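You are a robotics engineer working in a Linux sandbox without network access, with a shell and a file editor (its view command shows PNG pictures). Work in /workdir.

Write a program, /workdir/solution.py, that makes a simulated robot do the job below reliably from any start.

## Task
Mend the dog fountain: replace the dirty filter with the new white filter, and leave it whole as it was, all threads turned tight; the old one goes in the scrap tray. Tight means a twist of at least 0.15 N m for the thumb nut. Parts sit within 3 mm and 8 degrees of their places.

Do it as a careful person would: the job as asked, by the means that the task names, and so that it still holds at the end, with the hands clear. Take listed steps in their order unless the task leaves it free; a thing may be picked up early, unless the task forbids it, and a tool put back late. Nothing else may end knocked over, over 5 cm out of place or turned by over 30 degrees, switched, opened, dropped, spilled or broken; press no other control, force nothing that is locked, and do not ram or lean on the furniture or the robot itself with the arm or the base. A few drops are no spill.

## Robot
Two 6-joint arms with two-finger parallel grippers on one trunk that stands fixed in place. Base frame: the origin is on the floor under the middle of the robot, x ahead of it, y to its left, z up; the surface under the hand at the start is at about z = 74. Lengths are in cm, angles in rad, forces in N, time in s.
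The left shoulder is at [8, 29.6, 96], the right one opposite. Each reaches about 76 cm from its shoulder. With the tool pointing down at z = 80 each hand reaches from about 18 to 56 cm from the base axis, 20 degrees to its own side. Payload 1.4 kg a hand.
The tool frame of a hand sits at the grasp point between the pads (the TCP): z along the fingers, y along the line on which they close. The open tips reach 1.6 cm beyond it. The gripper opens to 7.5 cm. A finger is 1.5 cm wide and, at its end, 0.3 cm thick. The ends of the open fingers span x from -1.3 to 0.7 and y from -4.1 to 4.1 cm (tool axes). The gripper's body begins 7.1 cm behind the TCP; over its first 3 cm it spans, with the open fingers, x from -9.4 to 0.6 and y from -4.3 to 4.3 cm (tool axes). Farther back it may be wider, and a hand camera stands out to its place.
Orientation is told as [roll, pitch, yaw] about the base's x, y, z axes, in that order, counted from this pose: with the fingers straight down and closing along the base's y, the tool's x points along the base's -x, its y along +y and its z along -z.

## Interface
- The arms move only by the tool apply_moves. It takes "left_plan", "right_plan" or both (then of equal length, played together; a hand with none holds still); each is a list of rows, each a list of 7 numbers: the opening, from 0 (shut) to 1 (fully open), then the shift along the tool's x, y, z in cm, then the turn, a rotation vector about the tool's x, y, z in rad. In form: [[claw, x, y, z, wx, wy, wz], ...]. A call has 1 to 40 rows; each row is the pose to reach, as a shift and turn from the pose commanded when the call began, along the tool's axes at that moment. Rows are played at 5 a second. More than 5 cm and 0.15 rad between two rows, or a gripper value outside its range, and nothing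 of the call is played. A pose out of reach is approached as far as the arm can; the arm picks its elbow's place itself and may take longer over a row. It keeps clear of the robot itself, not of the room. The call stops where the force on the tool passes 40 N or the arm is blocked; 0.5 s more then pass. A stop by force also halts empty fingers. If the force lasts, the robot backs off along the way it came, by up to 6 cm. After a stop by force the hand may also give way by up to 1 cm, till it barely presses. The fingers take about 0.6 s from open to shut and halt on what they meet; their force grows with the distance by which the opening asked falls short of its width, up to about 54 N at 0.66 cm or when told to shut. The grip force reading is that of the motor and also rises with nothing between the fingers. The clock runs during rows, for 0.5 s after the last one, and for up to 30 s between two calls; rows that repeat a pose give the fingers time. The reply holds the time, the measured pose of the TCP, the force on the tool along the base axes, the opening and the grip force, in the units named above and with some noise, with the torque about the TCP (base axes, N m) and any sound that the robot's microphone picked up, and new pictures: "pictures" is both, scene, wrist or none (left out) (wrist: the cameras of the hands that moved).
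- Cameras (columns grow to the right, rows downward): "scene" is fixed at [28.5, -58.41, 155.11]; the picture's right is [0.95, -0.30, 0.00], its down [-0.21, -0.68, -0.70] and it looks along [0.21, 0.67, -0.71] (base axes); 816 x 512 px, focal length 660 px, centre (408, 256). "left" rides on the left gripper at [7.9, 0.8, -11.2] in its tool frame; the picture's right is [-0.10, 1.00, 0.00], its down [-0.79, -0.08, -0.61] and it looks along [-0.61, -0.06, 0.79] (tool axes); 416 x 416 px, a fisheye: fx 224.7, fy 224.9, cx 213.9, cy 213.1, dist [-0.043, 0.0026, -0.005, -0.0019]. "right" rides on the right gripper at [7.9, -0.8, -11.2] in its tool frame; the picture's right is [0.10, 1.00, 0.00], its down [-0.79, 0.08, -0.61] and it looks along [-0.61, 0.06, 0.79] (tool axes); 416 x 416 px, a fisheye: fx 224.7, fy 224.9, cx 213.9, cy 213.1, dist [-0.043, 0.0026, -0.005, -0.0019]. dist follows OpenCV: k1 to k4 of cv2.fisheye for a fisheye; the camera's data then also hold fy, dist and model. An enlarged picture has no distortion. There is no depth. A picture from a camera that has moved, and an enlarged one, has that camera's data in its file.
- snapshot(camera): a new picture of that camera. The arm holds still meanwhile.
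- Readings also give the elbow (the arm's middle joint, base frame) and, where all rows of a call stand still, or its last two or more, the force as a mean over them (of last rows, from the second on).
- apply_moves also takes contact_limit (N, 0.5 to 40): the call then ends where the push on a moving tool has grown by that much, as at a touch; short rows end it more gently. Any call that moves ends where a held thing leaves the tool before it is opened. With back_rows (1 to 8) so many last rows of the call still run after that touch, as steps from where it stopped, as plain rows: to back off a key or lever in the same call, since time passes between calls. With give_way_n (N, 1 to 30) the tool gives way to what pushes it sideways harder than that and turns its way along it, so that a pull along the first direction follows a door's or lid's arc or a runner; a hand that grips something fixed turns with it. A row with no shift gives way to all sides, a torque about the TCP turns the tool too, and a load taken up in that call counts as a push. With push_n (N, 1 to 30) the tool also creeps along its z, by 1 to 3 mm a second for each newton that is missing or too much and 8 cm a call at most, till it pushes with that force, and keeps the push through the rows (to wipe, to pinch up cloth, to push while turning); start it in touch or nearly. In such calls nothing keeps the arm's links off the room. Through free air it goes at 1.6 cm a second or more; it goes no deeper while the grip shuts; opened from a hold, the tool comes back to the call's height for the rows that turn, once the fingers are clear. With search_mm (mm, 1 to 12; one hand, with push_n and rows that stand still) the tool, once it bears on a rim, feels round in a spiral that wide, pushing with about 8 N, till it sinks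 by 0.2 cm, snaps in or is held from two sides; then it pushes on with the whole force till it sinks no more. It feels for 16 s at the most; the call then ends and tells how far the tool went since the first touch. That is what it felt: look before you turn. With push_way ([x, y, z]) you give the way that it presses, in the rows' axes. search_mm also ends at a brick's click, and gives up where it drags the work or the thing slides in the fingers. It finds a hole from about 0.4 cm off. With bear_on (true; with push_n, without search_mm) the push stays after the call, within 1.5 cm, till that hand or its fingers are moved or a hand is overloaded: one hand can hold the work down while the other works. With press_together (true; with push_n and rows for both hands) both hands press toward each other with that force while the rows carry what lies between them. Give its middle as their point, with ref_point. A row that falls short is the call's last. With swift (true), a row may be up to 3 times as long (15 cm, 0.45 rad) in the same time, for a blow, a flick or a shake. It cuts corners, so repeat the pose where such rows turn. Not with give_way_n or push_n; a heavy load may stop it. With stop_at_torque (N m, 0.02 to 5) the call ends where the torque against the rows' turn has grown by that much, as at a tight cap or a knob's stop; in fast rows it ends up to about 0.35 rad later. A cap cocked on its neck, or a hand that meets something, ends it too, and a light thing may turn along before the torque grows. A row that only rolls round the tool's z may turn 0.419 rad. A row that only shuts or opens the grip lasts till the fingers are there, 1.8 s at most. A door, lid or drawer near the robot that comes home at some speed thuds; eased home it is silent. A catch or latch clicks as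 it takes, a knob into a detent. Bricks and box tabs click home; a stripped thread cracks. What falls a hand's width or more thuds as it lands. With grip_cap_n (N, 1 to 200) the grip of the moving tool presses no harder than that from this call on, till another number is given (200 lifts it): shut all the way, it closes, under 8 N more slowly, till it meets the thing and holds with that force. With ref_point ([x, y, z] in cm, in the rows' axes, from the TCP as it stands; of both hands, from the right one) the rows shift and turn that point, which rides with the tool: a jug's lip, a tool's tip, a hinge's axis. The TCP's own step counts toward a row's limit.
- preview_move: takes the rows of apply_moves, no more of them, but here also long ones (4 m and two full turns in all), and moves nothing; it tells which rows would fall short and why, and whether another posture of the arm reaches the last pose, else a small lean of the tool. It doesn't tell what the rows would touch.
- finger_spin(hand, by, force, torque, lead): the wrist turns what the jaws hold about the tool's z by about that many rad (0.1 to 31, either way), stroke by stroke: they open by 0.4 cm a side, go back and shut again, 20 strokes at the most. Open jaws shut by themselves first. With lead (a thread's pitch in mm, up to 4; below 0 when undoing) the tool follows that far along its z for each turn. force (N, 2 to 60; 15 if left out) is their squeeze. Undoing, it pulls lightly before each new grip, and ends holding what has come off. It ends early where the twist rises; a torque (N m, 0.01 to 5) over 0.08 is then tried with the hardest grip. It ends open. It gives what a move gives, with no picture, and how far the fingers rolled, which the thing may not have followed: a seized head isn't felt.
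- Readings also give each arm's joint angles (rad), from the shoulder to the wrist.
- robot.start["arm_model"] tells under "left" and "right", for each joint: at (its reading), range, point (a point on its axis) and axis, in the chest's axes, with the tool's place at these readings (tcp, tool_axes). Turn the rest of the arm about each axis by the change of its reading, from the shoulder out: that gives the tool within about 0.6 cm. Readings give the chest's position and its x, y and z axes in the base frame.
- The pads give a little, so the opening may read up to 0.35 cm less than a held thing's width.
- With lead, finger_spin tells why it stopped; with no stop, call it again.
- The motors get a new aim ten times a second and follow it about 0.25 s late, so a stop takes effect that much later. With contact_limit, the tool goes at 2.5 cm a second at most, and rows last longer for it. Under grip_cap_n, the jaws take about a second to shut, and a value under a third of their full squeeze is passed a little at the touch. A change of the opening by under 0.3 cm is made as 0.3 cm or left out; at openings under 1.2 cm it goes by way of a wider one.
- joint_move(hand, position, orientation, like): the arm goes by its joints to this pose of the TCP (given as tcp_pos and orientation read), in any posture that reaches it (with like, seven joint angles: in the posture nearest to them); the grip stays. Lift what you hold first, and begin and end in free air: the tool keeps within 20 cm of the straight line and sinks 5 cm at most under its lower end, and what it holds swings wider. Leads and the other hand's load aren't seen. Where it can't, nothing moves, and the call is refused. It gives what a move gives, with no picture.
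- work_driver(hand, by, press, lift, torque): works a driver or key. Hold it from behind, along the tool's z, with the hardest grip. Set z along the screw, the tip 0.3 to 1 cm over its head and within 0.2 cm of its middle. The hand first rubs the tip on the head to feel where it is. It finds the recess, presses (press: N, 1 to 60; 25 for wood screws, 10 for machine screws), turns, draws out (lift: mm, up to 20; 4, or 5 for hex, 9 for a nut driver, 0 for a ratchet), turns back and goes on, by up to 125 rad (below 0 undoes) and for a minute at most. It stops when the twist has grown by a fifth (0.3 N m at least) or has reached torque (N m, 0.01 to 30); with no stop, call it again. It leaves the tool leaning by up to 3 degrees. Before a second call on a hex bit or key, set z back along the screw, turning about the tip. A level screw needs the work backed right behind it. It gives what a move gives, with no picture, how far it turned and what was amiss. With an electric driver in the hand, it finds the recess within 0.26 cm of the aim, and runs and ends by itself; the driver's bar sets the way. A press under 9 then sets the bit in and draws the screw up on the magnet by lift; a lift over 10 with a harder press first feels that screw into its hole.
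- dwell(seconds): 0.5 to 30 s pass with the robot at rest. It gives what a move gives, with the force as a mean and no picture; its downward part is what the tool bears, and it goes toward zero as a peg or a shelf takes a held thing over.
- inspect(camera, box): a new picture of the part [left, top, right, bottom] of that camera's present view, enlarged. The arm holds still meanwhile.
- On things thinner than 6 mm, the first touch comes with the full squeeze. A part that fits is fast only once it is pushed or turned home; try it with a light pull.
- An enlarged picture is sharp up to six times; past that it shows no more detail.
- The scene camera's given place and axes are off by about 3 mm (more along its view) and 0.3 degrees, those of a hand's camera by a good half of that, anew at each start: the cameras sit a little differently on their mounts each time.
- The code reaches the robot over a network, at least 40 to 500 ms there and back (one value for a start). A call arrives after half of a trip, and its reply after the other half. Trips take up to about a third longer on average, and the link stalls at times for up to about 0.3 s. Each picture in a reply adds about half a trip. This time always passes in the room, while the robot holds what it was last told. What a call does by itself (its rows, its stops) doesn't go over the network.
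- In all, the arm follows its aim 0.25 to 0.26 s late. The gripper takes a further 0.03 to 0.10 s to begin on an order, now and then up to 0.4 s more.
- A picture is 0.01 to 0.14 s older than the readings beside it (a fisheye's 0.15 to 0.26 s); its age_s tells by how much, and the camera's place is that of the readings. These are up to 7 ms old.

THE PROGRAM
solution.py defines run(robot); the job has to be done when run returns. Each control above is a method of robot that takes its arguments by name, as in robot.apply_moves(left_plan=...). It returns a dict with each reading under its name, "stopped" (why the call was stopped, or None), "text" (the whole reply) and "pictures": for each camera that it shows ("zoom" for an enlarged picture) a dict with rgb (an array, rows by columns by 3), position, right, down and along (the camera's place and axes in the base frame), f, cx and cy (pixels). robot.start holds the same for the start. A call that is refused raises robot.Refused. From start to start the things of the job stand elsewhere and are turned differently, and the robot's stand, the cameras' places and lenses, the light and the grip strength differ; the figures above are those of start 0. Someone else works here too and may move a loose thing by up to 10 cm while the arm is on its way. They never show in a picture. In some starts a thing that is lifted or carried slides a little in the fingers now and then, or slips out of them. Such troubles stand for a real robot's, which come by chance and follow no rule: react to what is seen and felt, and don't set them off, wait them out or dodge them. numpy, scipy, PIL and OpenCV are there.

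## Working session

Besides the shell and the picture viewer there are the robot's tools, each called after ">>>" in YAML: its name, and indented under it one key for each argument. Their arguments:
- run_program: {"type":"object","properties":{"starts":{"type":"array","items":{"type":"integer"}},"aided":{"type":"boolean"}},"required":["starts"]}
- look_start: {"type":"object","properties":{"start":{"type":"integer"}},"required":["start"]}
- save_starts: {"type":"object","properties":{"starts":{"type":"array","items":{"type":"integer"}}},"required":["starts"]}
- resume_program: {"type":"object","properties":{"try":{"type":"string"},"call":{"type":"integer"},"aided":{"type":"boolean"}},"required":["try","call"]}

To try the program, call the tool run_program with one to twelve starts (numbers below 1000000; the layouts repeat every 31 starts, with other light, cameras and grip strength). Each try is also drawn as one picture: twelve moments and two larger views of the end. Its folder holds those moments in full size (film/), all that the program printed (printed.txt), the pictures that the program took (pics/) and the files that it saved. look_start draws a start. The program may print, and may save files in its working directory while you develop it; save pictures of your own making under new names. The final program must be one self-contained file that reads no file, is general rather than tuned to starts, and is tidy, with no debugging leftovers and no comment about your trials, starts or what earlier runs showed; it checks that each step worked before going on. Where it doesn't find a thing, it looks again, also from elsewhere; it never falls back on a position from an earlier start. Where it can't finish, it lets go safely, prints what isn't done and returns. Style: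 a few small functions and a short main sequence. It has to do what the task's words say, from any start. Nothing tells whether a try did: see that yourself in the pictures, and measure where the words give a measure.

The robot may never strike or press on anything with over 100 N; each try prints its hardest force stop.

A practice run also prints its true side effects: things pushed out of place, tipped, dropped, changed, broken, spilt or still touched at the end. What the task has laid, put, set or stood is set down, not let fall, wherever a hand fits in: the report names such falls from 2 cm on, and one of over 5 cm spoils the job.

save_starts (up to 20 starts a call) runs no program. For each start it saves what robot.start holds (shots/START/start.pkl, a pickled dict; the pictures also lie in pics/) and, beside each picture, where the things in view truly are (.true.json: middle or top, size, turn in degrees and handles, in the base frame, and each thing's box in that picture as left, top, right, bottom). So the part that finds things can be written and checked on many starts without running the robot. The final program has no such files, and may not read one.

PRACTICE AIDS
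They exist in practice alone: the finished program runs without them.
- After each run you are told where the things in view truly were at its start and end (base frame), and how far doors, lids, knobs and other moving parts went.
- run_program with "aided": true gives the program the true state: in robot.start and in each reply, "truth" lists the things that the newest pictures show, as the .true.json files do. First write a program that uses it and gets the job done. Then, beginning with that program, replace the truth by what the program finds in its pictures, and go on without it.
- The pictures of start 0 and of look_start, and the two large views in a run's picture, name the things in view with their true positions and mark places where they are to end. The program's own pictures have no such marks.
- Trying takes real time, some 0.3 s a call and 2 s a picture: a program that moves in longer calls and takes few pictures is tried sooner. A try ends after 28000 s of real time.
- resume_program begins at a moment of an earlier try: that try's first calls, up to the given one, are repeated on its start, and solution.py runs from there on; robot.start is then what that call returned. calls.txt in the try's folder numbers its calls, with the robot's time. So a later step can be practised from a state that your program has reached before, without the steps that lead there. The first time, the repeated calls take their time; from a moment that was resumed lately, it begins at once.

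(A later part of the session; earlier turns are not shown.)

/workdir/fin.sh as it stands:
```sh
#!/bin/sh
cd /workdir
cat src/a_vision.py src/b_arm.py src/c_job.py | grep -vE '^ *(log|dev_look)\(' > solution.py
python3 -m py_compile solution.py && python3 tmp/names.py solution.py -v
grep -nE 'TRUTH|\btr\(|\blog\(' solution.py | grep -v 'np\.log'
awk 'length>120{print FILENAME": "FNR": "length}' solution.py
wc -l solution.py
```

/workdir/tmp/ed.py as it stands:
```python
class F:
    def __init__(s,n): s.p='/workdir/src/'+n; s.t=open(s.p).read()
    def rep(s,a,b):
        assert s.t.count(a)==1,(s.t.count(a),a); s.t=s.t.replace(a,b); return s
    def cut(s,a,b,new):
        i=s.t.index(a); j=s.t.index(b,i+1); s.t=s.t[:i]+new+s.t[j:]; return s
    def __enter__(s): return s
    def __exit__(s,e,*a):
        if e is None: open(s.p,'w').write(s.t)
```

```bash
cd /workdir && sed -n 420,860p solution.py
```

```text
    def reach(self, lean, swing=0.0):
        """How far from its base the hand gets at the carrying height."""
        return 46.5 + (27 * (lean + self.skew[1]) - 4.8) * np.cos(swing)

    def lean_for(self, *points):
        """The lean with which the hand reaches all these points."""
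        return LEAN + max(0.0, (max(map(self.distance, points)) - self.reach(LEAN)) / 27)

    def facing(self, point, lean=LEAN, swing=0.0):
        """Tool axes that lean outward, from the arm's base toward a point."""
        return Rotation.from_euler('xyz', [0, -lean, self.bearing(point) + swing]).as_matrix() @ FINGERS_DOWN

    def levelled(self, point, swing=0.0):
        """Tool axes, turned toward a point, with which the held part stands upright."""
        axes = self.facing(point, 0.0, swing)
        return turn(righting(axes @ self.hold.axis)) @ axes

    def reaching(self, point):
        """Tool axes for hovering over a point: with a part held level if that reaches, else leaning as needed."""
        if self.part and self.reaches(point, self.levelled(point)):
            return self.levelled(point)
        return self.facing(point, self.lean_for(point))

    def reaches(self, point, axes):
        return self.distance(point) < self.reach(lean_of(axes)) + 1.2

    def correction(self, point):
        """The turn from the hand's read axes to its true ones; it is fixed in the arm's plane."""
        return turn(turn(self.bearing(point) * UP) @ self.skew)

    def true_pose(self, tcp, axes):
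        axes = self.correction(tcp) @ axes
        return tcp + self.rise * UP + axes @ PINCH, axes

    @property
    def read_axes(self):
        return Rotation.from_euler('xyz', self.read('orientation')).as_matrix() @ FINGERS_DOWN

    @property
    def place(self):
        return self.true_pose(self.read('tcp_pos'), self.read_axes)[0]

    @property
    def axes(self):
        return self.true_pose(self.read('tcp_pos'), self.read_axes)[1]

    @property
    def tip(self):
        """The lower corner of the fingertips of a leaning hand."""
        return self.place + self.axes @ (TIP_MARKS.mean(0) - PINCH)

    @property
    def aim(self):
        """The place and the axes last asked for; friction keeps the hand a little off them."""
        return self.true_pose(*self.sent)

    @property
    def push(self):
        return self.read('ft_force')[2]

    @property
    def load(self):
        """Where the held part is."""
        return Pose(self.place + self.axes @ self.hold.foot, self.axes @ self.hold.axis)

    def note_load(self, part, pose):
        self.part, self.hold = part, Pose((pose.foot - self.place) @ self.axes, pose.axis @ self.axes)

    def holds(self, part):
        return abs(self.read('grip_width') - part.width) < 0.5

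    def view_of(self, picture):
        axes = View(picture).axes @ self.correction(self.read('tcp_pos')).T
        return View(picture, self.place + self.axes @ (self.mount - PINCH), axes)

    def look(self, point=None, radius=4.0):
        """The hand camera's whole view, or the part of it about a point, enlarged."""
        self.call('dwell', seconds=0.5)
        if point is None:
            picture = self.call('snapshot', camera=self.hand)['pictures'][self.hand]
            self.calibrate_mount(picture)
            return self.view_of(picture)
        whole = self.view_of(self.picture)
        whole.axes = self.camera_axes @ self.axes.T
        half = np.clip(radius * whole.focal[0] / np.linalg.norm(point - whole.position), 35, 130)
        middle = np.clip(whole.project(point), half, whole.rgb.shape[0] - half)
        box = [int(v) for v in np.r_[middle - half, middle + half]]
        return self.view_of(self.call('inspect', camera=self.hand, box=box)['pictures']['zoom'])

    def calibrate_mount(self, picture):
        """Places the camera on the hand by where its pictures so far show the tips of the fully open fingers."""
        view = View(picture, self.mount, self.camera_axes)
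        for guess, seen in self.sightings:
            tip = fingertip(np.ascontiguousarray(view.rgb[..., 0]), guess)
            if tip is not None and self.read('grip_width') > FULL_OPENING - 0.1:
                seen.append(tip)
        if all(seen for _, seen in self.sightings):
            rays = view.rays(np.array([np.median(seen, axis=0) for _, seen in self.sightings]))
            across = [np.eye(3) - np.outer(ray, ray) for ray in rays]
            self.mount = np.linalg.solve(sum(across), sum(a @ mark for a, mark in zip(across, TIP_MARKS)))

    def calibrate_lean(self, tub):
        """Takes up the errors of the readings, so that the tub, as seen, stands upright on the table."""
        fix = righting(tub.axis)
        offset = tub.foot - self.place
        self.skew = self.skew + turn(-self.bearing(self.place) * UP) @ fix
        foot = self.place + turn(fix) @ offset
        self.rise += TABLE - foot[2]
        return np.r_[foot[:2], TABLE]

    def play(self, steps, **options):
        """Plays (claw, place, axes) steps."""
        (tcp, axes), rows = self.sent, []
        for claw, place, true_axes in steps:
            target = place - true_axes @ PINCH - self.rise * UP
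            target_axes = self.correction(target).T @ true_axes
            rotvec = Rotation.from_matrix(axes.T @ target_axes).as_rotvec()
            rows.append([float(v) for v in (claw, *(target - tcp) @ axes, *rotvec)])
        reply = self.call('apply_moves', **{f'{self.hand}_plan': rows}, **options)
        self.claw = claw
        fell_short = reply['stopped'] or 'out of reach' in reply['text']
        self.sent = (self.read('tcp_pos'), self.read_axes) if fell_short else (target, target_axes)
        if 'passed its limit' in reply['text']:
            raise Trouble(f'the {self.hand} hand ran into something')
        if self.part and not self.holds(self.part):
            raise Trouble(f'the {self.part.name} slipped from the hand')
        return reply

    def glide(self, place, axes=None, pace=2.5):
        """One straight move that starts and ends gently."""
        start, first = self.aim
        rotvec = Rotation.from_matrix((first if axes is None else axes) @ first.T).as_rotvec()
        rows = 1.5 * max(np.linalg.norm(place - start) / pace, np.linalg.norm(rotvec) / 0.13)
        shares = np.linspace(0, 1, int(min(rows, 38)) + 2)[1:]
        shares = [*(shares ** 2 * (3 - 2 * shares)), 1.0]
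        return self.play([(self.claw, start + s * (place - start), turn(s * rotvec) @ first) for s in shares])

    def corrected(self, place):
        """The aim that brings the hand to a place near by, against the joints' friction."""
        return place + np.clip(self.aim[0] - place + 0.5 * (place - self.place), -0.7, 0.7)

    def move(self, place, axes=None, within=1.0, pace=2.5):
        """Goes to a place in free air, and makes up for what it falls short."""
        axes = self.aim[1] if axes is None else axes
        self.glide(place, axes, pace)
        for _ in range(6):
            miss = np.linalg.norm(place - self.place)
            if miss < within:
                return
            if miss > 1.0:
                self.sent = self.read('tcp_pos'), self.sent[1]
            self.glide(self.corrected(place), axes)
        if miss > within + 1.5:
            raise Trouble(f'the {self.hand} hand does not get where it should')

    def lift(self):
        if self.place[2] < CARRY - 1.5:
            self.move(np.r_[self.aim[0][:2], CARRY], within=1.5, pace=1.5)

    def travel(self, place, axes, within=1.0):
        """Goes to a place by way of the carrying height."""
        self.lift()
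        if place[2] < CARRY - 1:
            self.move(np.r_[place[:2], CARRY], axes, 1.5)
        self.move(place, axes, within)

    def lower(self, place, force=6.5, step=0.25):
        """Sinks straight to a place; tells whether something bore against the hand on the way."""
        for _ in range(60):
            height = self.place[2]
            if height < place[2] + 0.08:
                return False
            self.glide(np.r_[self.corrected(place)[:2], self.aim[0][2] - min(step, height - place[2])])
            stalled = height - self.place[2] < 0.6 * step
            if self.push > force + (0 if stalled else 4):
                return True
        return True

    def ease_up(self, height):
        """Rises in small steps, so that the pull grows slowly; tells whether the hand came up that far."""
        goal = self.place[2] + height
        for _ in range(22):
            self.glide(self.aim[0] + 0.2 * UP)
            if self.place[2] > goal:
                return True
        return False

    def set_claw(self, opening):
        return self.play([(min(1.0, opening / FULL_OPENING), *self.aim)] * 2)

    def angle_on(self, swivel):
        """The hand's roll on a swivel; a positive angle is clockwise from above."""
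        return Rotation.from_matrix(swivel.axes.T @ self.aim[1]).as_rotvec()[2]

    def roll(self, swivel, angle, shift=0.0, step=0.14, **options):
        start = self.angle_on(swivel)
        angles = [*np.linspace(start, angle, int(abs(angle - start) / step) + 2), angle]
        steps = [(self.claw, waves(a) @ swivel.terms + shift, swivel.axes @ turn(a * UP)) for a in angles]
        return self.play(steps, **options)


# ---- Looking about

POSTS = [np.array([29.0, y, TABLE + 31]) for y in (26, 52, 0)]
RIGHT_POST = np.array([29.0, -20, TABLE + 31])
RESTS = {'left': np.array([27.0, 36, TABLE + 26]), 'right': np.array([26.0, -36, TABLE + 26])}


class Bench:
    """The arms, and what is known of the things: spots holds the parts that are off the fountain."""

    def __init__(self, robot):
        readings = dict(robot.start)
        self.left, self.right = Arm(robot, 'left', readings), Arm(robot, 'right', readings)
        self.home = self.tub = self.ground = self.scrap = self.lost = None
        self.spots = {}

    @property
    def covered(self):
        return TRAY.name not in self.spots


def find(view, part, guess, span, others=(), **freedom):
    """The pose of a part that stands within span of a guess, or None."""
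    step = max(0.1, span / 30)
    feet = around(guess, span, step)
    for other in others:
        feet = feet[(apart(feet, other) > 3) | (apart(feet, guess) < 1)]
    if part is TRAY:
        return fit_holes(view, Pose(search(view, part, feet, 0.5)[0] if span > 2 else guess, UP))
    gap = max(0.25, step, part.radius / 12)
    foot, score = search(view, part, feet, gap)
    pose, quality = fit_rings(view, part, Pose(foot, UP), max(0.5, 1.6 * gap), **freedom)
    return pose if score * quality > (0.35 if span > 2 else 0.18) else None


def close_look(arm, part, foot):
    return arm.look() if part is TRAY else arm.look(foot + part.height / 2 * UP, part.radius + 2)


def look_from(arm, post):
    arm.lift()
    arm.set_claw(FULL_OPENING)
    arm.move(post, arm.facing(post, swing=-0.8 * arm.bearing(post)), 3)
    return arm.look()


def look_down(arm, spot):
    """Looks at a spot from above; a hand that leans far stays short of it, to keep it in view."""
    axes = arm.reaching(spot)
    arm.travel(np.r_[spot[:2], CARRY] - 17 * max(0.0, lean_of(axes) - LEAN) * arm.outward(spot), axes)
    return arm.look()


def rest(arm):
    if np.linalg.norm(arm.place - RESTS[arm.hand]) > 5:
        arm.travel(RESTS[arm.hand], arm.facing(RESTS[arm.hand]), 3)


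def survey(bench):
    rest(bench.right)
    bench.ground = Ground([look_from(bench.left, post) for post in POSTS])


def tub_pose(bench, view, guess):
    """The pose of the tub, seen by its rim or by the tray that covers it, or None."""
    for span in (2, 12):
        if not bench.covered:
            pose = find(view, TUB, guess, span, tilt=0.05)
        elif pose := find(view, TRAY, guess + TRAY.seat * UP, span):
            pose = Pose(pose.foot - TRAY.seat * pose.axis, pose.axis)
        if pose:
            return pose
    return None


def see_fountain(bench, arm):
    """Where the fountain stands for this arm, whose readings are set right by it."""
    pose = tub_pose(bench, arm.look(), bench.tub)
    if not pose:
        raise Trouble('the fountain is not to be seen')
    return arm.calibrate_lean(pose)


def search_fountain(bench):
    """Looks for the fountain from afar."""
    part, height = (TRAY, TRAY.seat) if bench.covered else (TUB, 0.0)
    for post in POSTS:
        view = look_from(bench.left, post)
        foot, score = search(view, part, GRID[28:100:2, ::2].reshape(-1, 3) + height * UP, 1.5)
        if score > 0.6:
            bench.tub = foot - height * UP
            return
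    raise Trouble('the fountain is not to be seen')


def hover(bench):
    """Brings the left hand over the riser."""
    arm = bench.left
    for _ in range(4):
        guess = bench.tub
        arm.travel(np.r_[guess[:2], CARRY], arm.reaching(guess))
        try:
            bench.tub = see_fountain(bench, arm)
        except Trouble:
            if arm.part:
                raise
            search_fountain(bench)
            continue
        if apart(bench.tub, guess) < 1.5:
            return
    raise Trouble('the fountain is not to be found')


def find_fountain(bench):
    rest(bench.right)
    search_fountain(bench)
    hover(bench)
    bench.home = bench.tub


def height_on_riser(bench, part):
    """How far above its seat a part is seen to sit level on the riser, or None."""
    if part is TRAY:
        pose = find(look_down(bench.left, bench.tub), TRAY, bench.tub + TRAY.seat * UP, 2)
        return pose.foot[2] - TABLE - TRAY.seat if pose and pose.axis[2] > np.cos(0.08) else None
    hover(bench)
    seat, model = bench.tub + part.seat * UP, ON_RISER.get(part.name, part)
    view = close_look(bench.left, part, seat)
    feet = np.vstack([around(seat + rise * UP, 0.1, 0.1) for rise in np.arange(-0.5, 3.0, 0.1)])
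    foot, score = search(view, model, feet, 0.12)
    _, quality = fit_rings(view, model, Pose(foot, UP), 0.2, rise=0.05)
    return foot[2] - seat[2] if score * quality > 0.22 else None


def search_table(bench, part):
    """Where the last survey shows a part."""
    free = bench.ground.edge > 2
    for name, spot in bench.spots.items():
        free &= (apart(GRID, spot) > 5) | (name == part.name)
    free &= apart(GRID, bench.tub) > TUB.radius + 1
    found = [search(view, part, GRID[free], 1.5 if part is TRAY else 0.5) for view in bench.ground.views]
    foot, score = max(found, key=lambda hit: hit[1])
    if score < 0.6:
        raise Trouble(f'the {part.name} is not to be seen')
    return foot


def see_from_above(bench, arm, part):
    """Looks for a part round its last known spot."""
    guess = bench.spots[part.name]
    others = [spot for name, spot in bench.spots.items() if name != part.name]
    view = look_down(arm, guess)
    return (part is TRAY and find(view, part, guess, 2)) or find(view, part, guess, 12, others)


def locate(bench, arm, part):
    """Finds a part on the table: round its last known spot, or else anywhere."""
    pose = see_from_above(bench, arm, part)
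    if not pose:
        survey(bench)
        bench.spots[part.name] = search_table(bench, part)
        if arm is bench.right:
            rest(bench.left)
        pose = see_from_above(bench, arm, part)
    if not pose:
        raise Trouble(f'the {part.name} is not to be seen')
    bench.ground = bench.ground.changed(bench.spots[part.name], part.radius + 1, False)
    bench.spots[part.name] = np.r_[pose.foot[:2], TABLE]
    return pose.foot


# ---- Choosing places

SWINGS = np.radians([0, 15, -15, 30, -30, 45, -45, 60, -60])


def best_swing(bench, arm, spot, lean):
    """The turn of the hand that keeps its camera and its fingers clear of what stands round a spot."""
    yaws = arm.bearing(spot) + SWINGS
    across = 4.5 * np.stack([-np.sin(yaws), np.cos(yaws), 0 * yaws], -1)
    spare = [bench.ground.headroom(spot, yaws), arm.reach(lean, SWINGS) + 2 - arm.distance(spot),
             bench.ground.room(spot + across) - 1.5, bench.ground.room(spot - across) - 1.5]
    return SWINGS[np.argmax(np.minimum(np.min(spare, axis=0), 0.8) - 0.5 * abs(SWINGS))]


def free_spot(bench, ground, part, arms):
    """A place on the table where a part has room and these arms can take it."""
    spare = [ground.room(GRID) - max(part.radius + 2, 6.5), ground.edge - part.radius - 1.5]
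    for arm in arms:
        distance = arm.distance(GRID)
        spare += [ground.headroom(GRID, arm.bearing(GRID)), arm.reach(LEAN + 0.12) - distance, distance - 25]
    spare = np.min(spare, axis=0)
    best = np.unravel_index(np.argmax(np.minimum(spare, 2.0) - 0.02 * apart(GRID, bench.tub)), spare.shape)
    if spare[best] < -1.5:
        raise Trouble(f'there is no room for the {part.name}')
    return GRID[best]


def parking_spot(bench, part):
    """A free spot for a part that leaves room for the others that are still to come off."""
    ground = bench.ground.changed(bench.tub, TRAY.radius, True)
    for each in (TRAY, OLD_FILTER, NEW_FILTER, SPOUT, NUT):
        spot = bench.spots.get(each.name)
        if spot is None:
            spot = free_spot(bench, ground, each, [bench.left, bench.right][:1 + (each is OLD_FILTER)])
        if each is part:
            return spot
        ground = ground.changed(spot, each.radius, True)


def work_spot(bench, ground):
    """The nearest place where the left hand can stand upright over the fountain and the right one reaches it."""
    ground = ground.changed(bench.tub + 1.5 * bench.left.outward(bench.tub), TRAY.radius + 3.5, False)
    way = [ground.room(bench.tub + share * (GRID - bench.tub)) - TRAY.radius - 1.5 for share in (0.4, 0.7, 1.0)]
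    reach = [bench.left.reach(0) + 1.5 - bench.left.distance(GRID), 73 - bench.right.distance(GRID)]
    spare = np.min([*way, *reach, ground.edge - TRAY.radius], axis=0)
    return GRID[np.unravel_index(np.argmax(np.minimum(spare, 0.5) - 0.1 * apart(GRID, bench.tub)), spare.shape)]


# ---- Picking and placing

def open_for(arm, part):
    arm.set_claw(part.width + 1.6)


def feel_table(arm, part, foot):
    """Sinks to the table round a flat part and sees it from there, where its height is known by touch."""
    arm.lower(foot - UP, step=0.2)
    foot = np.r_[foot[:2], arm.tip[2]]
    pose = find(close_look(arm, part, foot), part, foot, 1.2, rise=0.01)
    return pose.foot if pose else foot


def grip(arm, part, foot, axes):
    """Takes a part from above and notes how it sits in the hand."""
    arm.move(foot + (part.height + 1.6) * UP, axes, 0.25)
    if part is NUT and foot[2] < TABLE + 3:
        foot = feel_table(arm, part, foot)
        arm.move(np.r_[foot[:2], arm.place[2] + 0.25], within=0.15)
```

```bash
cd /workdir && sed -n 860,1312p solution.py
```

```text
        arm.move(np.r_[foot[:2], arm.place[2] + 0.25], within=0.15)
    else:
        arm.lower(foot + part.grip_height * UP, step=0.5)
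    arm.set_claw(0)
    if not arm.holds(part):
        open_for(arm, part)
        raise Trouble(f'the {part.name} was not caught')
    arm.note_load(part, Pose(foot, UP))


def release(arm):
    part, arm.part = arm.part, None
    arm.glide(np.r_[arm.aim[0][:2], arm.place[2]])
    open_for(arm, part)
    arm.lift()


def see_load(arm):
    """Sees how the held part really sits in the hand."""
    view = close_look(arm, arm.part, arm.load.foot)
    if arm.part is TRAY:
        pose = fit_holes(view, arm.load)
    else:
        pose, quality = fit_rings(view, arm.part, arm.load, tilt=0.05, rise=0.08)
        pose = pose if quality > 0.35 else None
    if pose:
        arm.note_load(arm.part, pose)


def pick(bench, arm, part, goal, most_lean=1.0):
    """Picks a part up from the table, with a lean that reaches the goal too."""
    arm.lift()
    open_for(arm, part)
    foot = locate(bench, arm, part)
    lean = arm.lean_for(foot, goal)
    if lean > most_lean:
        raise Trouble(f'the {part.name} is out of reach')
    axes = arm.facing(foot, lean, best_swing(bench, arm, foot, lean))
    arm.travel(foot + (part.height + 3.5) * UP, axes, 0.5)
    pose = find(close_look(arm, part, foot), part, foot, 1.5)
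    if not pose:
        raise Trouble(f'the {part.name} is no longer where it was seen')
    grip(arm, part, pose.foot, axes)
    arm.lift()


def touch_force(part):
    return 4.0 if part is TRAY else 6.5


def put(bench, arm, spot):
    """Sets the held part down on the table or in the scrap tray."""
    part, axes = arm.part, arm.levelled(spot, best_swing(bench, arm, spot, lean_of(arm.levelled(spot))))
    if not arm.reaches(spot, axes):
        raise Trouble(f'the place for the {part.name} is out of reach')
    arm.travel(np.r_[spot[:2], CARRY], axes)
    see_load(arm)
    place = spot + arm.place - arm.load.foot
    arm.move(place + 1.5 * UP, within=0.5)
    if not arm.lower(place - 3 * UP, touch_force(part)):
        raise Trouble(f'the {part.name} did not come down on anything')
    bench.spots[part.name] = spot
    release(arm)


def carry(bench, arm, part, spot):
    pick(bench, arm, part, spot)
    put(bench, arm, spot)


# ---- The fountain as a whole

def press_home(arm):
    """Presses the held spout down till it snaps in."""
    for _ in range(15):
        if arm.sound == 'snap' or arm.push > 30:
            break
        arm.glide(arm.aim[0] - 0.2 * UP)


def grip_spout(bench, goal):
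    arm = bench.left
    open_for(arm, SPOUT)
    grip(arm, SPOUT, bench.tub + SPOUT.seat * UP, arm.facing(bench.tub, arm.lean_for(bench.tub, goal)))


def secure_spout(bench):
    """Presses the spout home again if it was not heard to snap in, or to pop out since."""
    if bench.left.sound == 'pop':
        hover(bench)
        grip_spout(bench, bench.tub)
        press_home(bench.left)
        release(bench.left)
    if bench.left.sound == 'pop':
        raise Trouble('the spout does not snap in')


def move_fountain(bench, foot):
    """Moves the whole fountain, held by its spout just off the table."""
    arm = bench.left
    secure_spout(bench)
    hover(bench)
    if apart(bench.tub, foot) > 1.5:
        grip_spout(bench, foot)
        if not arm.ease_up(1.7) or arm.sound == 'pop':
            raise Trouble('the fountain does not come up by its spout')
        arm.move(np.r_[foot[:2], arm.place[2]], within=0.6, pace=0.5)
        bench.tub = np.r_[arm.load.foot[:2], TABLE]
        arm.lower(arm.place - 3 * UP, 3.0)
        release(arm)
        hover(bench)
    if apart(bench.tub, foot) > 2.5 or arm.sound == 'pop':
        raise Trouble('the fountain did not come to its place whole')


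def bring_fountain_near(bench):
    survey(bench)
    white = bench.spots[NEW_FILTER.name] = search_table(bench, NEW_FILTER)
    spot = work_spot(bench, bench.ground.changed(white, NEW_FILTER.radius + 2, False))
    if min(apart(bench.tub + share * (spot - bench.tub), white) for share in (0.3, 0.6, 1.0)) < TUB.radius + 7:
        ground = bench.ground.changed(spot, TRAY.radius + 2, True)
        carry(bench, bench.left, NEW_FILTER, free_spot(bench, ground, NEW_FILTER, [bench.left, bench.right]))
    move_fountain(bench, spot)


def approach_fountain(bench, roll):
    """Brings the right hand up to the fountain, leaning far; gives where it sees it."""
    arm, inward = bench.right, -bench.right.outward(bench.tub)
    axes = arm.facing(bench.tub, max(arm.lean_for(bench.tub + 7 * inward), 2 * LEAN)) @ turn(roll * UP)
    arm.set_claw(FULL_OPENING)
    arm.travel(bench.tub + 17 * inward + 18 * UP, axes)
    arm.look()
    arm.move(bench.tub + 12 * inward + 15 * UP)
    return see_fountain(bench, arm)


def hold_tray_down(bench):
    """Presses the right hand's shut fingers on the drinking tray."""
    arm = bench.right
    spot = approach_fountain(bench, np.pi / 2) - 5.5 * arm.outward(bench.tub)
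    arm.set_claw(0)
    arm.move(spot + 10.5 * UP, within=0.4)
    if not arm.lower(spot + 7 * UP, 10, 0.5):
        raise Trouble('the right hand did not meet the tray')


def let_tray_go(bench):
    arm = bench.right
    arm.move(arm.place + 6 * UP - 4 * arm.outward(bench.tub), within=3)
    rest(arm)


# ---- The thumb nut

STROKE_END = 1.75
WIDE_OPENING = 6.5
THREAD_RISE = 1.2
NUT_PINCH = NUT.seat + 1.05
TIGHT_TWIST = 0.3


def off_centre(bench):
    """How far the place where the nut is pinched for turning is seen to lie from the left fingertips."""
    arm = bench.left
    pose = tub_pose(bench, arm.look(), bench.tub)
    if not pose or apart(pose.foot, bench.tub) > 2:
        raise Trouble('the fountain is no longer where it was seen')
    return pose.foot + NUT_PINCH * pose.axis - arm.place


def straddle_nut(bench):
    """Brings the open left hand upright round the nut, its tips just over the filter."""
    arm = bench.left
    arm.set_claw(WIDE_OPENING)
    hover(bench)
    arm.move(bench.tub + 9.5 * UP)
    for _ in range(2):
        arm.move(bench.tub + 9.5 * UP, arm.facing(bench.tub, 0.0), 0.3)
        bench.tub = see_fountain(bench, arm)
    arm.move(bench.tub + NUT_PINCH * UP, arm.facing(bench.tub, 0.0), 0.2)


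def trace_swivel(bench, start):
    """The path that keeps the fingers centred on the nut over a stroke, for the readings err anew at each roll."""
    arm, angles, aims = bench.left, (start, 0.0, -start), []
    place, axes = arm.aim
    for angle in angles:
        arm.roll(Swivel(np.outer([1, 0, 0], place), axes), angle)
        aims.append(place + off_centre(bench))
    return Swivel(np.linalg.solve([waves(angle) for angle in angles], aims), axes)


def grip_nut(bench, swivel, angle, hard):
    """Grips the nut and bears down, so that the tub does not turn along; gives the hand's shift from the swivel.

    The hand does not follow a tub that has strayed all the way, so that the stroke draws it back.
    """
    arm = bench.left
    arm.roll(swivel, angle)
    arm.glide(arm.aim[0] + off_centre(bench) * [0.85, 0.85, 1.0])
    for _ in range(3):
        arm.set_claw(0)
        if arm.holds(NUT):
            break
        arm.set_claw(WIDE_OPENING)
        arm.glide(arm.aim[0] + 0.3 * UP)
    else:
        raise Trouble('the thumb nut was not caught')
    if hard:
        arm.lower(arm.place - UP, 15)
    else:
        arm.glide(arm.aim[0] - 0.65 * UP)
    return arm.aim[0] - waves(angle) @ swivel.terms


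def ungrip_nut(arm, swivel):
    arm.glide(np.r_[arm.aim[0][:2], waves(arm.angle_on(swivel)) @ swivel.terms[:, 2]])
    arm.set_claw(WIDE_OPENING)


def leave_nut(bench, swivel):
    arm = bench.left
    arm.roll(swivel, 0.0)
    arm.move(bench.tub + 9.5 * UP)
    arm.move(bench.tub + 9.5 * UP, arm.facing(bench.tub))


def unscrew_nut(bench):
    straddle_nut(bench)
    arm, swivel = bench.left, trace_swivel(bench, STROKE_END)
    for stroke in range(14):
        arm.roll(swivel, -STROKE_END, grip_nut(bench, swivel, STROKE_END, hard=stroke == 0))
        ungrip_nut(arm, swivel)
    leave_nut(bench, swivel)


def twist_home(bench, swivel, idle):
    """Turns the nut on in small steps, pressing the tub to the table; tells whether it got tight."""
    arm, shift = bench.left, grip_nut(bench, swivel, -0.3, hard=True)
    for angle in np.arange(1, 25) * 0.03:
        arm.roll(swivel, angle, shift)
        if tight := arm.read('torque')[2] > idle + TIGHT_TWIST:
            break
    ungrip_nut(arm, swivel)
    return tight


def tighten_nut(bench):
    straddle_nut(bench)
    arm, swivel, idle = bench.left, trace_swivel(bench, -STROKE_END), []
    for _ in range(24):
        shift = grip_nut(bench, swivel, -STROKE_END, hard=False)
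        stopped = arm.roll(swivel, STROKE_END, shift, step=0.1, stop_at_torque=0.12)['stopped']
        idle.append(arm.read('torque')[2])
        ungrip_nut(arm, swivel)
        if stopped and twist_home(bench, swivel, np.median(idle)):
            return leave_nut(bench, swivel)
    raise Trouble('the thumb nut does not get tight')


# ---- Taking parts off and fitting them

def take_off(bench, part, goal):
    """Frees a part and lifts it off the riser."""
    arm = bench.left
    if part is NUT:
        unscrew_nut(bench)
    open_for(arm, part)
    hover(bench)
    if part is SPOUT:
        hold_tray_down(bench)
        hover(bench)
    grip(arm, part, bench.tub + (part.seat + THREAD_RISE * (part is NUT)) * UP,
         arm.facing(bench.tub, arm.lean_for(bench.tub, goal)))
    start, risen = arm.place, arm.ease_up(1.3)
    tub = None if part is TRAY else tub_pose(bench, arm.look(), bench.tub)
    if not risen or (tub and tub.foot[2] > TABLE + 0.7):
        arm.lower(start)
        release(arm)
        raise Trouble(f'the {part.name} does not come off')
    arm.move(np.r_[arm.aim[0][:2], CARRY], pace=0.8)
    if part is SPOUT:
        let_tray_go(bench)


def put_on(bench):
    """Threads the held part over the riser and lowers it as far as it goes."""
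    arm, part = bench.left, bench.left.part
    if part is TRAY:
        arm.travel(np.r_[bench.tub[:2], CARRY], arm.levelled(bench.tub))
    else:
        hover(bench)
    see_load(arm)
    axes, ahead = arm.levelled(bench.tub), arm.outward(bench.tub)
    place = bench.tub - axes @ arm.hold.foot
    for nudge in (0, -0.35, 0.35, -0.7, 0.7):
        arm.move(place + nudge * ahead + (TUB.height + 0.7) * UP, axes, 0.15)
        if not arm.lower(place + nudge * ahead + (TUB.height - 1.0) * UP, touch_force(part)):
            break
    else:
        raise Trouble(f'the {part.name} does not go over the riser')
    place, seat = np.r_[arm.place[:2], place[2]], part.seat + THREAD_RISE * (part is NUT)
    if part is not SPOUT:
        arm.glide(np.r_[arm.aim[0][:2], place[2] + seat + 1.5], pace=0.6)
    arm.lower(place + (seat - 1.0) * UP, touch_force(part))
    if part is SPOUT:
        press_home(arm)
    if arm.place[2] > place[2] + seat + 0.8:
        raise Trouble(f'the {part.name} sticks on the riser')
    del bench.spots[part.name]
    release(arm)


def remove(bench, part):
    """Takes a part off the fountain and parks it on the table."""
    survey(bench)
    spot = parking_spot(bench, part)
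    if part.name not in bench.spots:
        take_off(bench, part, spot)
        bench.spots[part.name] = spot
        put(bench, bench.left, spot)


def see_scrap_tray(bench, guess):
    """Looks for the scrap tray from close above with the right hand; gives the middle of its floor."""
    for _ in range(3):
        seen = find_scrap_tray(look_down(bench.right, guess), apart(GRID, guess) < 18)
        if seen is None:
            break
        if apart(seen, guess) < 3:
            return seen + 0.4 * UP
        guess = seen
    raise Trouble('the scrap tray is not to be seen')


def search_scrap_tray(bench):
    """Where the last survey shows the scrap tray, or else a look from the right hand's side."""
    for view in (*bench.ground.views[::-1], None):
        spot = find_scrap_tray(view or look_from(bench.right, RIGHT_POST), bench.ground.edge > 3)
        if spot is not None:
            return spot
    raise Trouble('the scrap tray is not to be seen')


def scrap_old_filter(bench):
    arm = bench.right
    survey(bench)
    rest(bench.left)
    approach_fountain(bench, 0.0)
    if bench.scrap is None:
        bench.scrap = see_scrap_tray(bench, search_scrap_tray(bench))
    pick(bench, arm, OLD_FILTER, bench.scrap + 0.5 * arm.outward(bench.scrap))
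    spot = bench.scrap = see_scrap_tray(bench, bench.scrap)
    bench.ground = bench.ground.changed(spot, 9, False)
    put(bench, arm, spot)
    view = look_down(arm, spot)
    pose = find(view, OLD_FILTER_ON_DARK, spot, 4)
    if not pose or dark_box(view)[apart(GRID, pose.foot) < 6].mean() < 0.35:
        raise Trouble('the dirty filter is not seen in the scrap tray')


def bring_within_reach(bench, part):
    """Moves a part that is too far off for the left hand, with the hand that is nearer to it."""
    spot = bench.spots[part.name]
    if bench.left.lean_for(spot) > LEAN + 0.15:
        arm = min(bench.left, bench.right, key=lambda arm: arm.distance(spot))
        rest(bench.left)
        carry(bench, arm, part, free_spot(bench, bench.ground, part, [bench.left, arm]))
        rest(arm)


def fit(bench, part):
    """Puts a part from the table on the fountain, and takes it off again if it is not seen to sit right."""
    if part.name in bench.spots:
        survey(bench)
        bring_within_reach(bench, part)
        hover(bench)
        pick(bench, bench.left, part, bench.tub, LEAN + 0.22)
        put_on(bench)
    if part is NUT:
        tighten_nut(bench)
    height = height_on_riser(bench, part)
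    if height is None or height > (0.5 if part is NUT else 0.9):
        remove(bench, part)
        raise Trouble(f'the {part.name} did not sit right')


def put_fountain_back(bench):
    move_fountain(bench, bench.home)


# ---- The job

def let_go(bench, arm):
    """Sets down what a hand holds, and lifts it clear."""
    if arm.part and arm.holds(arm.part) and arm.part.name in bench.spots:
        with suppress(Trouble):
            put(bench, arm, bench.spots[arm.part.name])
    if arm.part and not arm.holds(arm.part):
        bench.spots[arm.part.name] = np.r_[arm.load.foot[:2], TABLE]
        bench.lost, arm.part = arm.part, None
    if arm.part:
        arm.lower(np.r_[arm.place[:2], TABLE], touch_force(arm.part), 0.5)
        release(arm)
    if arm.claw == 0 and arm.read('grip_width') > 1:
        arm.set_claw(WIDE_OPENING)
    arm.lift()


def withdraw(bench):
    for arm in (bench.right, bench.left):
        with suppress(Trouble):
            let_go(bench, arm)
            rest(arm)


def find_lost(bench):
    """Sees whether a part that slipped from the hand is on the riser; if not, it is to be sought where it fell."""
    if height_on_riser(bench, bench.lost) is not None:
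        del bench.spots[bench.lost.name]
    bench.lost = None


def attempt(bench, step):
    """Does a step, and begins it anew if it goes wrong; tells whether it got done."""
    for _ in range(4):
        try:
            if bench.lost:
                find_lost(bench)
            step(bench)
            return True
        except (Trouble, ValueError) as trouble:
            print(f'Trouble: {trouble}.')
            withdraw(bench)
    return False


STEPS = {
    'find the fountain': find_fountain,
    'bring the fountain near': bring_fountain_near,
    **{f'take the {part.name} off': partial(remove, part=part) for part in (SPOUT, TRAY, NUT, OLD_FILTER)},
    'put the dirty filter in the scrap tray': scrap_old_filter,
    **{f'fit the {part.name}': partial(fit, part=part) for part in (NEW_FILTER, NUT, TRAY, SPOUT)},
    'put the fountain back': put_fountain_back,
}


def run(robot):
    bench, undone = Bench(robot), list(STEPS)
    while undone and attempt(bench, STEPS[undone[0]]):
        undone.pop(0)
    withdraw(bench)
    print(f'Not done: {"; ".join(undone)}.' if undone else 'The fountain is mended.')
```

```bash
cd /workdir && cat > tmp/e2.py <<'EOF'
from ed import F
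with F('c_job.py') as f:
    f.rep('"""Presses the spout home again if it was not heard to snap in, or to pop out since."""',
          '"""Presses the spout home if it has not been heard to snap in since it popped out."""')
EOF
PYTHONPATH=tmp:$PYTHONPATH python3 tmp/e2.py && sh fin.sh && grep -n "Presses the spout home" solution.py && mkdir -p bak/src_2130 && cp src/* bak/src_2130/ && cp solution.py bak/solution_2130.py; md5sum solution.py
```

```text
unused local headroom back
unused local search_table free
unused ['partial', 'fit', 'run']
1312 solution.py
947:    """Presses the spout home if it has not been heard to snap in since it popped out."""
e9c8ba6e3a3582bf36c5f3e1c1b6cfc9  solution.py
```

>>> run_program:
  starts: [200,201,202,203,204,205,206,207,208,209,210,211]

```text
start 200: the program ran to its end; ended at 1553 s after 857 calls; force stops 0; side effects: none; picture: runs/037_start200/film.png
truly, at the start (base frame, cm): fountain tub middle [42.9, 29.7, 80.3], turned -69.0 degrees; white filter middle [40.9, 8.7, 75.5], turned 80.0 degrees; steel drinking tray middle [42.9, 29.7, 82.7], turned -69.0 degrees; fountain spout middle [42.9, 29.7, 86.1], turned -69.0 degrees; scrap top [41.5, -13.8, 74.4], turned -84.0 degrees; scrap tray middle [41.5, -13.8, 75.5], turned -84.0 degrees; china owl middle [48.5, 4.0, 78.6], turned -79.0 degrees; china duck middle [36.5, 62.0, 77.6], turned -86.0 degrees
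truly, at the end (base frame, cm): fountain tub middle [43.6, 29.9, 80.3], turned -68.0 degrees; steel drinking tray middle [43.7, 30.0, 82.7], turned -70.0 degrees; fountain spout middle [43.6, 29.9, 86.1], turned -69.0 degrees; dirty filter middle [41.1, -14.6, 75.9], turned -137.0 degrees; scrap top [41.5, -13.8, 74.4], turned -84.0 degrees; china duck middle [36.5, 62.0, 77.6], turned -86.0 degrees; scrap tray middle [41.5, -13.8, 75.5], turned -84.0 degrees
The fountain is mended.

start 201: the program ran to its end; ended at 1533 s after 978 calls; force stops 0; side effects: none; picture: runs/037_start201/film.png
truly, at the start (base frame, cm): fountain tub middle [51.2, 26.6, 80.3], turned -115.0 degrees; white filter middle [49.1, 8.5, 75.5], turned 95.0 degrees; steel drinking tray middle [51.2, 26.6, 82.7], turned -115.0 degrees; fountain spout middle [51.2, 26.6, 86.1], turned -115.0 degrees; scrap top [66.9, -16.7, 74.4], turned -77.0 degrees; china owl middle [53.5, -1.0, 78.6], turned -79.0 degrees; china duck middle [41.5, 56.9, 77.6], turned -86.0 degrees
truly, at the end (base frame, cm): fountain tub middle [50.6, 26.9, 80.3], turned -120.0 degrees; steel drinking tray middle [50.7, 26.9, 82.7], turned -116.0 degrees; fountain spout middle [50.6, 26.9, 86.1], turned -117.0 degrees; dirty filter middle [66.7, -17.6, 75.9], turned 116.0 degrees; scrap top [66.9, -16.7, 74.4], turned -77.0 degrees
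The fountain is mended.

start 202: the program ran to its end; ended at 1535 s after 981 calls; force stops 0; side effects: none; picture: runs/037_start202/film.png
truly, at the start (base frame, cm): fountain tub middle [50.8, 19.6, 80.3], turned -93.0 degrees; white filter middle [40.0, 1.7, 75.5], turned 136.0 degrees; steel drinking tray middle [50.8, 19.6, 82.7], turned -93.0 degrees; fountain spout middle [50.8, 19.6, 86.1], turned -93.0 degrees; scrap top [52.4, -14.9, 74.4], turned -80.0 degrees; china owl middle [53.5, 4.0, 78.6], turned -79.0 degrees; scrap tray middle [52.4, -14.9, 75.5], turned -80.0 degrees; china duck middle [41.5, 62.0, 77.6], turned -86.0 degrees
truly, at the end (base frame, cm): fountain tub middle [49.5, 19.9, 80.3], turned -98.0 degrees; steel drinking tray middle [49.5, 19.9, 82.7], turned -91.0 degrees; fountain spout middle [49.5, 19.9, 86.1], turned -94.0 degrees; dirty filter middle [52.4, -15.3, 75.9], turned -152.0 degrees; scrap top [52.4, -14.9, 74.4], turned -80.0 degrees; scrap tray middle [52.4, -14.9, 75.5], turned -80.0 degrees
The fountain is mended.

start 203: the program ran to its end; ended at 1572 s after 976 calls; force stops 0; side effects: none; picture: runs/037_start203/film.png
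truly, at the start (base frame, cm): fountain tub middle [55.4, 24.4, 80.3], turned -60.0 degrees; white filter middle [44.6, 0.8, 75.5], turned 150.0 degrees; steel drinking tray middle [55.4, 24.4, 82.7], turned -60.0 degrees; fountain spout middle [55.4, 24.4, 86.1], turned -60.0 degrees; scrap top [49.9, -20.2, 74.4], turned -60.0 degrees; china duck middle [41.5, 52.0, 77.6], turned -86.0 degrees; china owl middle [53.5, -6.0, 78.6], turned -79.0 degrees; scrap tray middle [49.9, -20.2, 75.5], turned -60.0 degrees
truly, at the end (base frame, cm): fountain tub middle [54.1, 24.6, 80.3], turned -65.0 degrees; steel drinking tray middle [54.2, 24.7, 82.7], turned -68.0 degrees; fountain spout middle [54.1, 24.6, 86.1], turned -61.0 degrees; dirty filter middle [49.4, -20.6, 75.9], turned -130.0 degrees; scrap top [49.9, -20.2, 74.4], turned -60.0 degrees; china duck middle [41.5, 52.0, 77.6], turned -86.0 degrees; scrap tray middle [49.9, -20.2, 75.5], turned -60.0 degrees
The fountain is mended.

start 204: the program ran to its end; ended at 1674 s after 952 calls; force stops 0; side effects: none; picture: runs/037_start204/film.png
truly, at the start (base frame, cm): fountain tub middle [56.0, 13.3, 80.3], turned -27.0 degrees; white filter middle [41.6, -5.4, 75.5], turned -81.0 degrees; steel drinking tray middle [56.0, 13.3, 82.7], turned -27.0 degrees; fountain spout middle [56.0, 13.3, 86.1], turned -27.0 degrees; scrap top [47.4, -26.4, 74.4], turned -83.0 degrees; china owl middle [53.5, -11.0, 78.6], turned -79.0 degrees; scrap tray middle [47.4, -26.4, 75.5], turned -83.0 degrees; china duck middle [41.5, 46.9, 77.6], turned -86.0 degrees
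truly, at the end (base frame, cm): fountain tub middle [54.7, 13.4, 80.3], turned -24.0 degrees; steel drinking tray middle [54.8, 13.4, 82.7], turned -23.0 degrees; fountain spout middle [54.7, 13.4, 86.1], turned -27.0 degrees; dirty filter middle [47.6, -26.2, 75.9], turned -76.0 degrees; scrap top [47.4, -26.4, 74.4], turned -83.0 degrees; china duck middle [41.5, 46.9, 77.6], turned -86.0 degrees; scrap tray middle [47.4, -26.4, 75.5], turned -83.0 degrees; china owl middle [53.5, -11.0, 78.6], turned -79.0 degrees
The fountain is mended.

start 205: the program ran to its end; ended at 1787 s after 919 calls; force stops 0; side effects: none; picture: runs/037_start205/film.png
truly, at the start (base frame, cm): fountain tub middle [45.8, 20.4, 80.3], turned -92.0 degrees; white filter middle [44.6, 3.7, 75.5], turned -58.0 degrees; steel drinking tray middle [45.8, 20.4, 82.7], turned -92.0 degrees; fountain spout middle [45.8, 20.4, 86.1], turned -92.0 degrees; scrap top [46.7, -20.6, 74.4], turned -107.0 degrees; china owl middle [48.5, -6.0, 78.6], turned -79.0 degrees; scrap tray middle [46.7, -20.6, 75.5], turned -107.0 degrees; china duck middle [36.5, 51.9, 77.6], turned -86.0 degrees
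truly, at the end (base frame, cm): fountain tub middle [46.5, 20.2, 80.3], turned -94.0 degrees; steel drinking tray middle [46.5, 20.2, 82.7], turned -78.0 degrees; fountain spout middle [46.5, 20.2, 86.1], turned -93.0 degrees; dirty filter middle [46.9, -21.4, 75.9], turned -173.0 degrees; scrap top [46.8, -20.6, 74.4], turned -107.0 degrees; scrap tray middle [46.8, -20.6, 75.5], turned -107.0 degrees; china owl middle [48.5, -6.0, 78.6], turned -79.0 degrees
The fountain is mended.

start 206: the program ran to its end; ended at 1818 s after 887 calls; force stops 0; side effects: none; picture: runs/037_start206/film.png
truly, at the start (base frame, cm): fountain tub middle [41.8, 26.8, 80.3], turned -75.0 degrees; white filter middle [37.8, -1.4, 75.5], turned 78.0 degrees; steel drinking tray middle [41.8, 26.8, 82.7], turned -75.0 degrees; fountain spout middle [41.8, 26.8, 86.1], turned -75.0 degrees; scrap top [60.1, -16.2, 74.4], turned -115.0 degrees; scrap tray middle [60.1, -16.2, 75.5], turned -115.0 degrees; china owl middle [48.5, -1.0, 78.6], turned -79.0 degrees; china duck middle [36.5, 57.0, 77.6], turned -86.0 degrees
truly, at the end (base frame, cm): fountain tub middle [41.9, 26.8, 80.3], turned -74.0 degrees; steel drinking tray middle [42.0, 26.8, 82.7], turned -70.0 degrees; fountain spout middle [41.9, 26.8, 86.1], turned -76.0 degrees; dirty filter middle [59.5, -16.5, 75.9], turned -149.0 degrees; scrap top [60.2, -16.2, 74.4], turned -115.0 degrees; china duck middle [36.5, 57.0, 77.6], turned -86.0 degrees
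The fountain is mended.

start 207: the program ran to its end; ended at 1668 s after 1013 calls; force stops 0; side effects: none; picture: runs/037_start207/film.png
truly, at the start (base frame, cm): fountain tub middle [56.1, 19.4, 80.3], turned -59.0 degrees; white filter middle [45.6, -19.6, 75.5], turned 135.0 degrees; steel drinking tray middle [56.1, 19.4, 82.7], turned -59.0 degrees; fountain spout middle [56.1, 19.4, 86.1], turned -59.0 degrees; scrap top [61.1, -20.4, 74.4], turned -117.0 degrees; china duck middle [41.5, 51.9, 77.6], turned -86.0 degrees; china owl middle [53.5, -6.0, 78.6], turned -79.0 degrees; scrap tray middle [61.1, -20.4, 75.5], turned -117.0 degrees
truly, at the end (base frame, cm): fountain tub middle [55.3, 19.7, 80.3], turned -53.0 degrees; steel drinking tray middle [55.2, 19.7, 82.7], turned -62.0 degrees; fountain spout middle [55.3, 19.7, 86.1], turned -60.0 degrees; dirty filter middle [60.9, -21.4, 75.9], turned -114.0 degrees; scrap top [61.1, -20.4, 74.4], turned -117.0 degrees
The fountain is mended.

start 208: the program ran to its end; ended at 1670 s after 995 calls; force stops 0; side effects: none; picture: runs/037_start208/film.png
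truly, at the start (base frame, cm): fountain tub middle [51.3, 30.3, 80.3], turned -108.0 degrees; white filter middle [56.9, 12.7, 75.5], turned -58.0 degrees; steel drinking tray middle [51.3, 30.3, 82.7], turned -108.0 degrees; fountain spout middle [51.3, 30.3, 86.1], turned -108.0 degrees; scrap top [43.3, -9.0, 74.4], turned -96.0 degrees; scrap tray middle [43.3, -9.0, 75.5], turned -96.0 degrees; china owl middle [48.5, 4.0, 78.6], turned -79.0 degrees; china duck middle [36.5, 62.0, 77.6], turned -86.0 degrees
truly, at the end (base frame, cm): fountain tub middle [50.7, 30.5, 80.3], turned -109.0 degrees; steel drinking tray middle [50.9, 30.5, 82.7], turned -111.0 degrees; fountain spout middle [50.7, 30.5, 86.1], turned -108.0 degrees; dirty filter middle [43.8, -8.7, 75.9], turned 170.0 degrees; scrap top [43.3, -8.9, 74.4], turned -96.0 degrees; scrap tray middle [43.3, -8.9, 75.5], turned -96.0 degrees; china owl middle [48.5, 4.0, 78.6], turned -79.0 degrees
The fountain is mended.

start 209: the program ran to its end; ended at 1958 s after 988 calls; force stops 0; side effects: none; picture: runs/037_start209/film.png
truly, at the start (base frame, cm): fountain tub middle [54.5, 16.8, 80.3], turned -63.0 degrees; white filter middle [31.5, 1.1, 75.5], turned 88.0 degrees; steel drinking tray middle [54.5, 16.8, 82.7], turned -63.0 degrees; fountain spout middle [54.5, 16.8, 86.1], turned -63.0 degrees; scrap top [41.5, -27.4, 74.4], turned -86.0 degrees; china duck middle [36.5, 46.9, 77.6], turned -86.0 degrees; china owl middle [48.5, -11.0, 78.6], turned -79.0 degrees; scrap tray middle [41.5, -27.4, 75.5], turned -86.0 degrees
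truly, at the end (base frame, cm): fountain tub middle [53.8, 16.7, 80.3], turned -66.0 degrees; steel drinking tray middle [53.9, 16.8, 82.7], turned -63.0 degrees; fountain spout middle [53.8, 16.7, 86.1], turned -64.0 degrees; dirty filter middle [40.8, -28.1, 75.9], turned -175.0 degrees; scrap top [41.6, -27.4, 74.4], turned -86.0 degrees; scrap tray middle [41.6, -27.4, 75.5], turned -86.0 degrees; china owl middle [48.5, -11.0, 78.6], turned -79.0 degrees
Trouble: the white filter is no longer where it was seen.
The fountain is mended.

start 210: the program ran to its end; ended at 1780 s after 993 calls; force stops 0; side effects: none; picture: runs/037_start210/film.png
truly, at the start (base frame, cm): fountain tub middle [52.7, 31.1, 80.3], turned -66.0 degrees; white filter middle [39.6, 6.7, 75.5], turned 42.0 degrees; steel drinking tray middle [52.7, 31.1, 82.7], turned -66.0 degrees; fountain spout middle [52.7, 31.1, 86.1], turned -66.0 degrees; scrap top [51.9, -7.4, 74.4], turned -83.0 degrees; scrap tray middle [51.9, -7.4, 75.5], turned -83.0 degrees; china owl middle [53.5, 9.0, 78.6], turned -79.0 degrees; china duck middle [41.5, 67.0, 77.6], turned -86.0 degrees
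truly, at the end (base frame, cm): fountain tub middle [51.8, 31.3, 80.3], turned -67.0 degrees; steel drinking tray middle [51.9, 31.3, 82.7], turned -68.0 degrees; fountain spout middle [51.8, 31.3, 86.1], turned -66.0 degrees; dirty filter middle [51.9, -7.7, 75.9], turned -119.0 degrees; scrap top [51.9, -7.4, 74.4], turned -83.0 degrees; china owl middle [53.5, 9.0, 78.6], turned -79.0 degrees
The fountain is mended.

start 211: the program ran to its end; ended at 1569 s after 988 calls; force stops 0; side effects: none; picture: runs/037_start211/film.png
truly, at the start (base frame, cm): fountain tub middle [50.3, 23.7, 80.3], turned -69.0 degrees; white filter middle [46.5, 6.4, 75.5], turned -92.0 degrees; steel drinking tray middle [50.3, 23.7, 82.7], turned -69.0 degrees; fountain spout middle [50.3, 23.7, 86.1], turned -69.0 degrees; scrap top [49.5, -17.0, 74.4], turned -74.0 degrees; china owl middle [53.5, -1.0, 78.6], turned -79.0 degrees; scrap tray middle [49.5, -17.0, 75.5], turned -74.0 degrees; china duck middle [41.5, 56.9, 77.6], turned -86.0 degrees
truly, at the end (base frame, cm): fountain tub middle [50.0, 24.5, 80.3], turned -74.0 degrees; steel drinking tray middle [50.0, 24.5, 82.7], turned -101.0 degrees; fountain spout middle [50.0, 24.5, 86.1], turned -70.0 degrees; dirty filter middle [49.3, -17.4, 75.9], turned -134.0 degrees; scrap top [49.5, -17.0, 74.4], turned -74.0 degrees; scrap tray middle [49.5, -17.0, 75.5], turned -74.0 degrees
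The fountain is mended.
```

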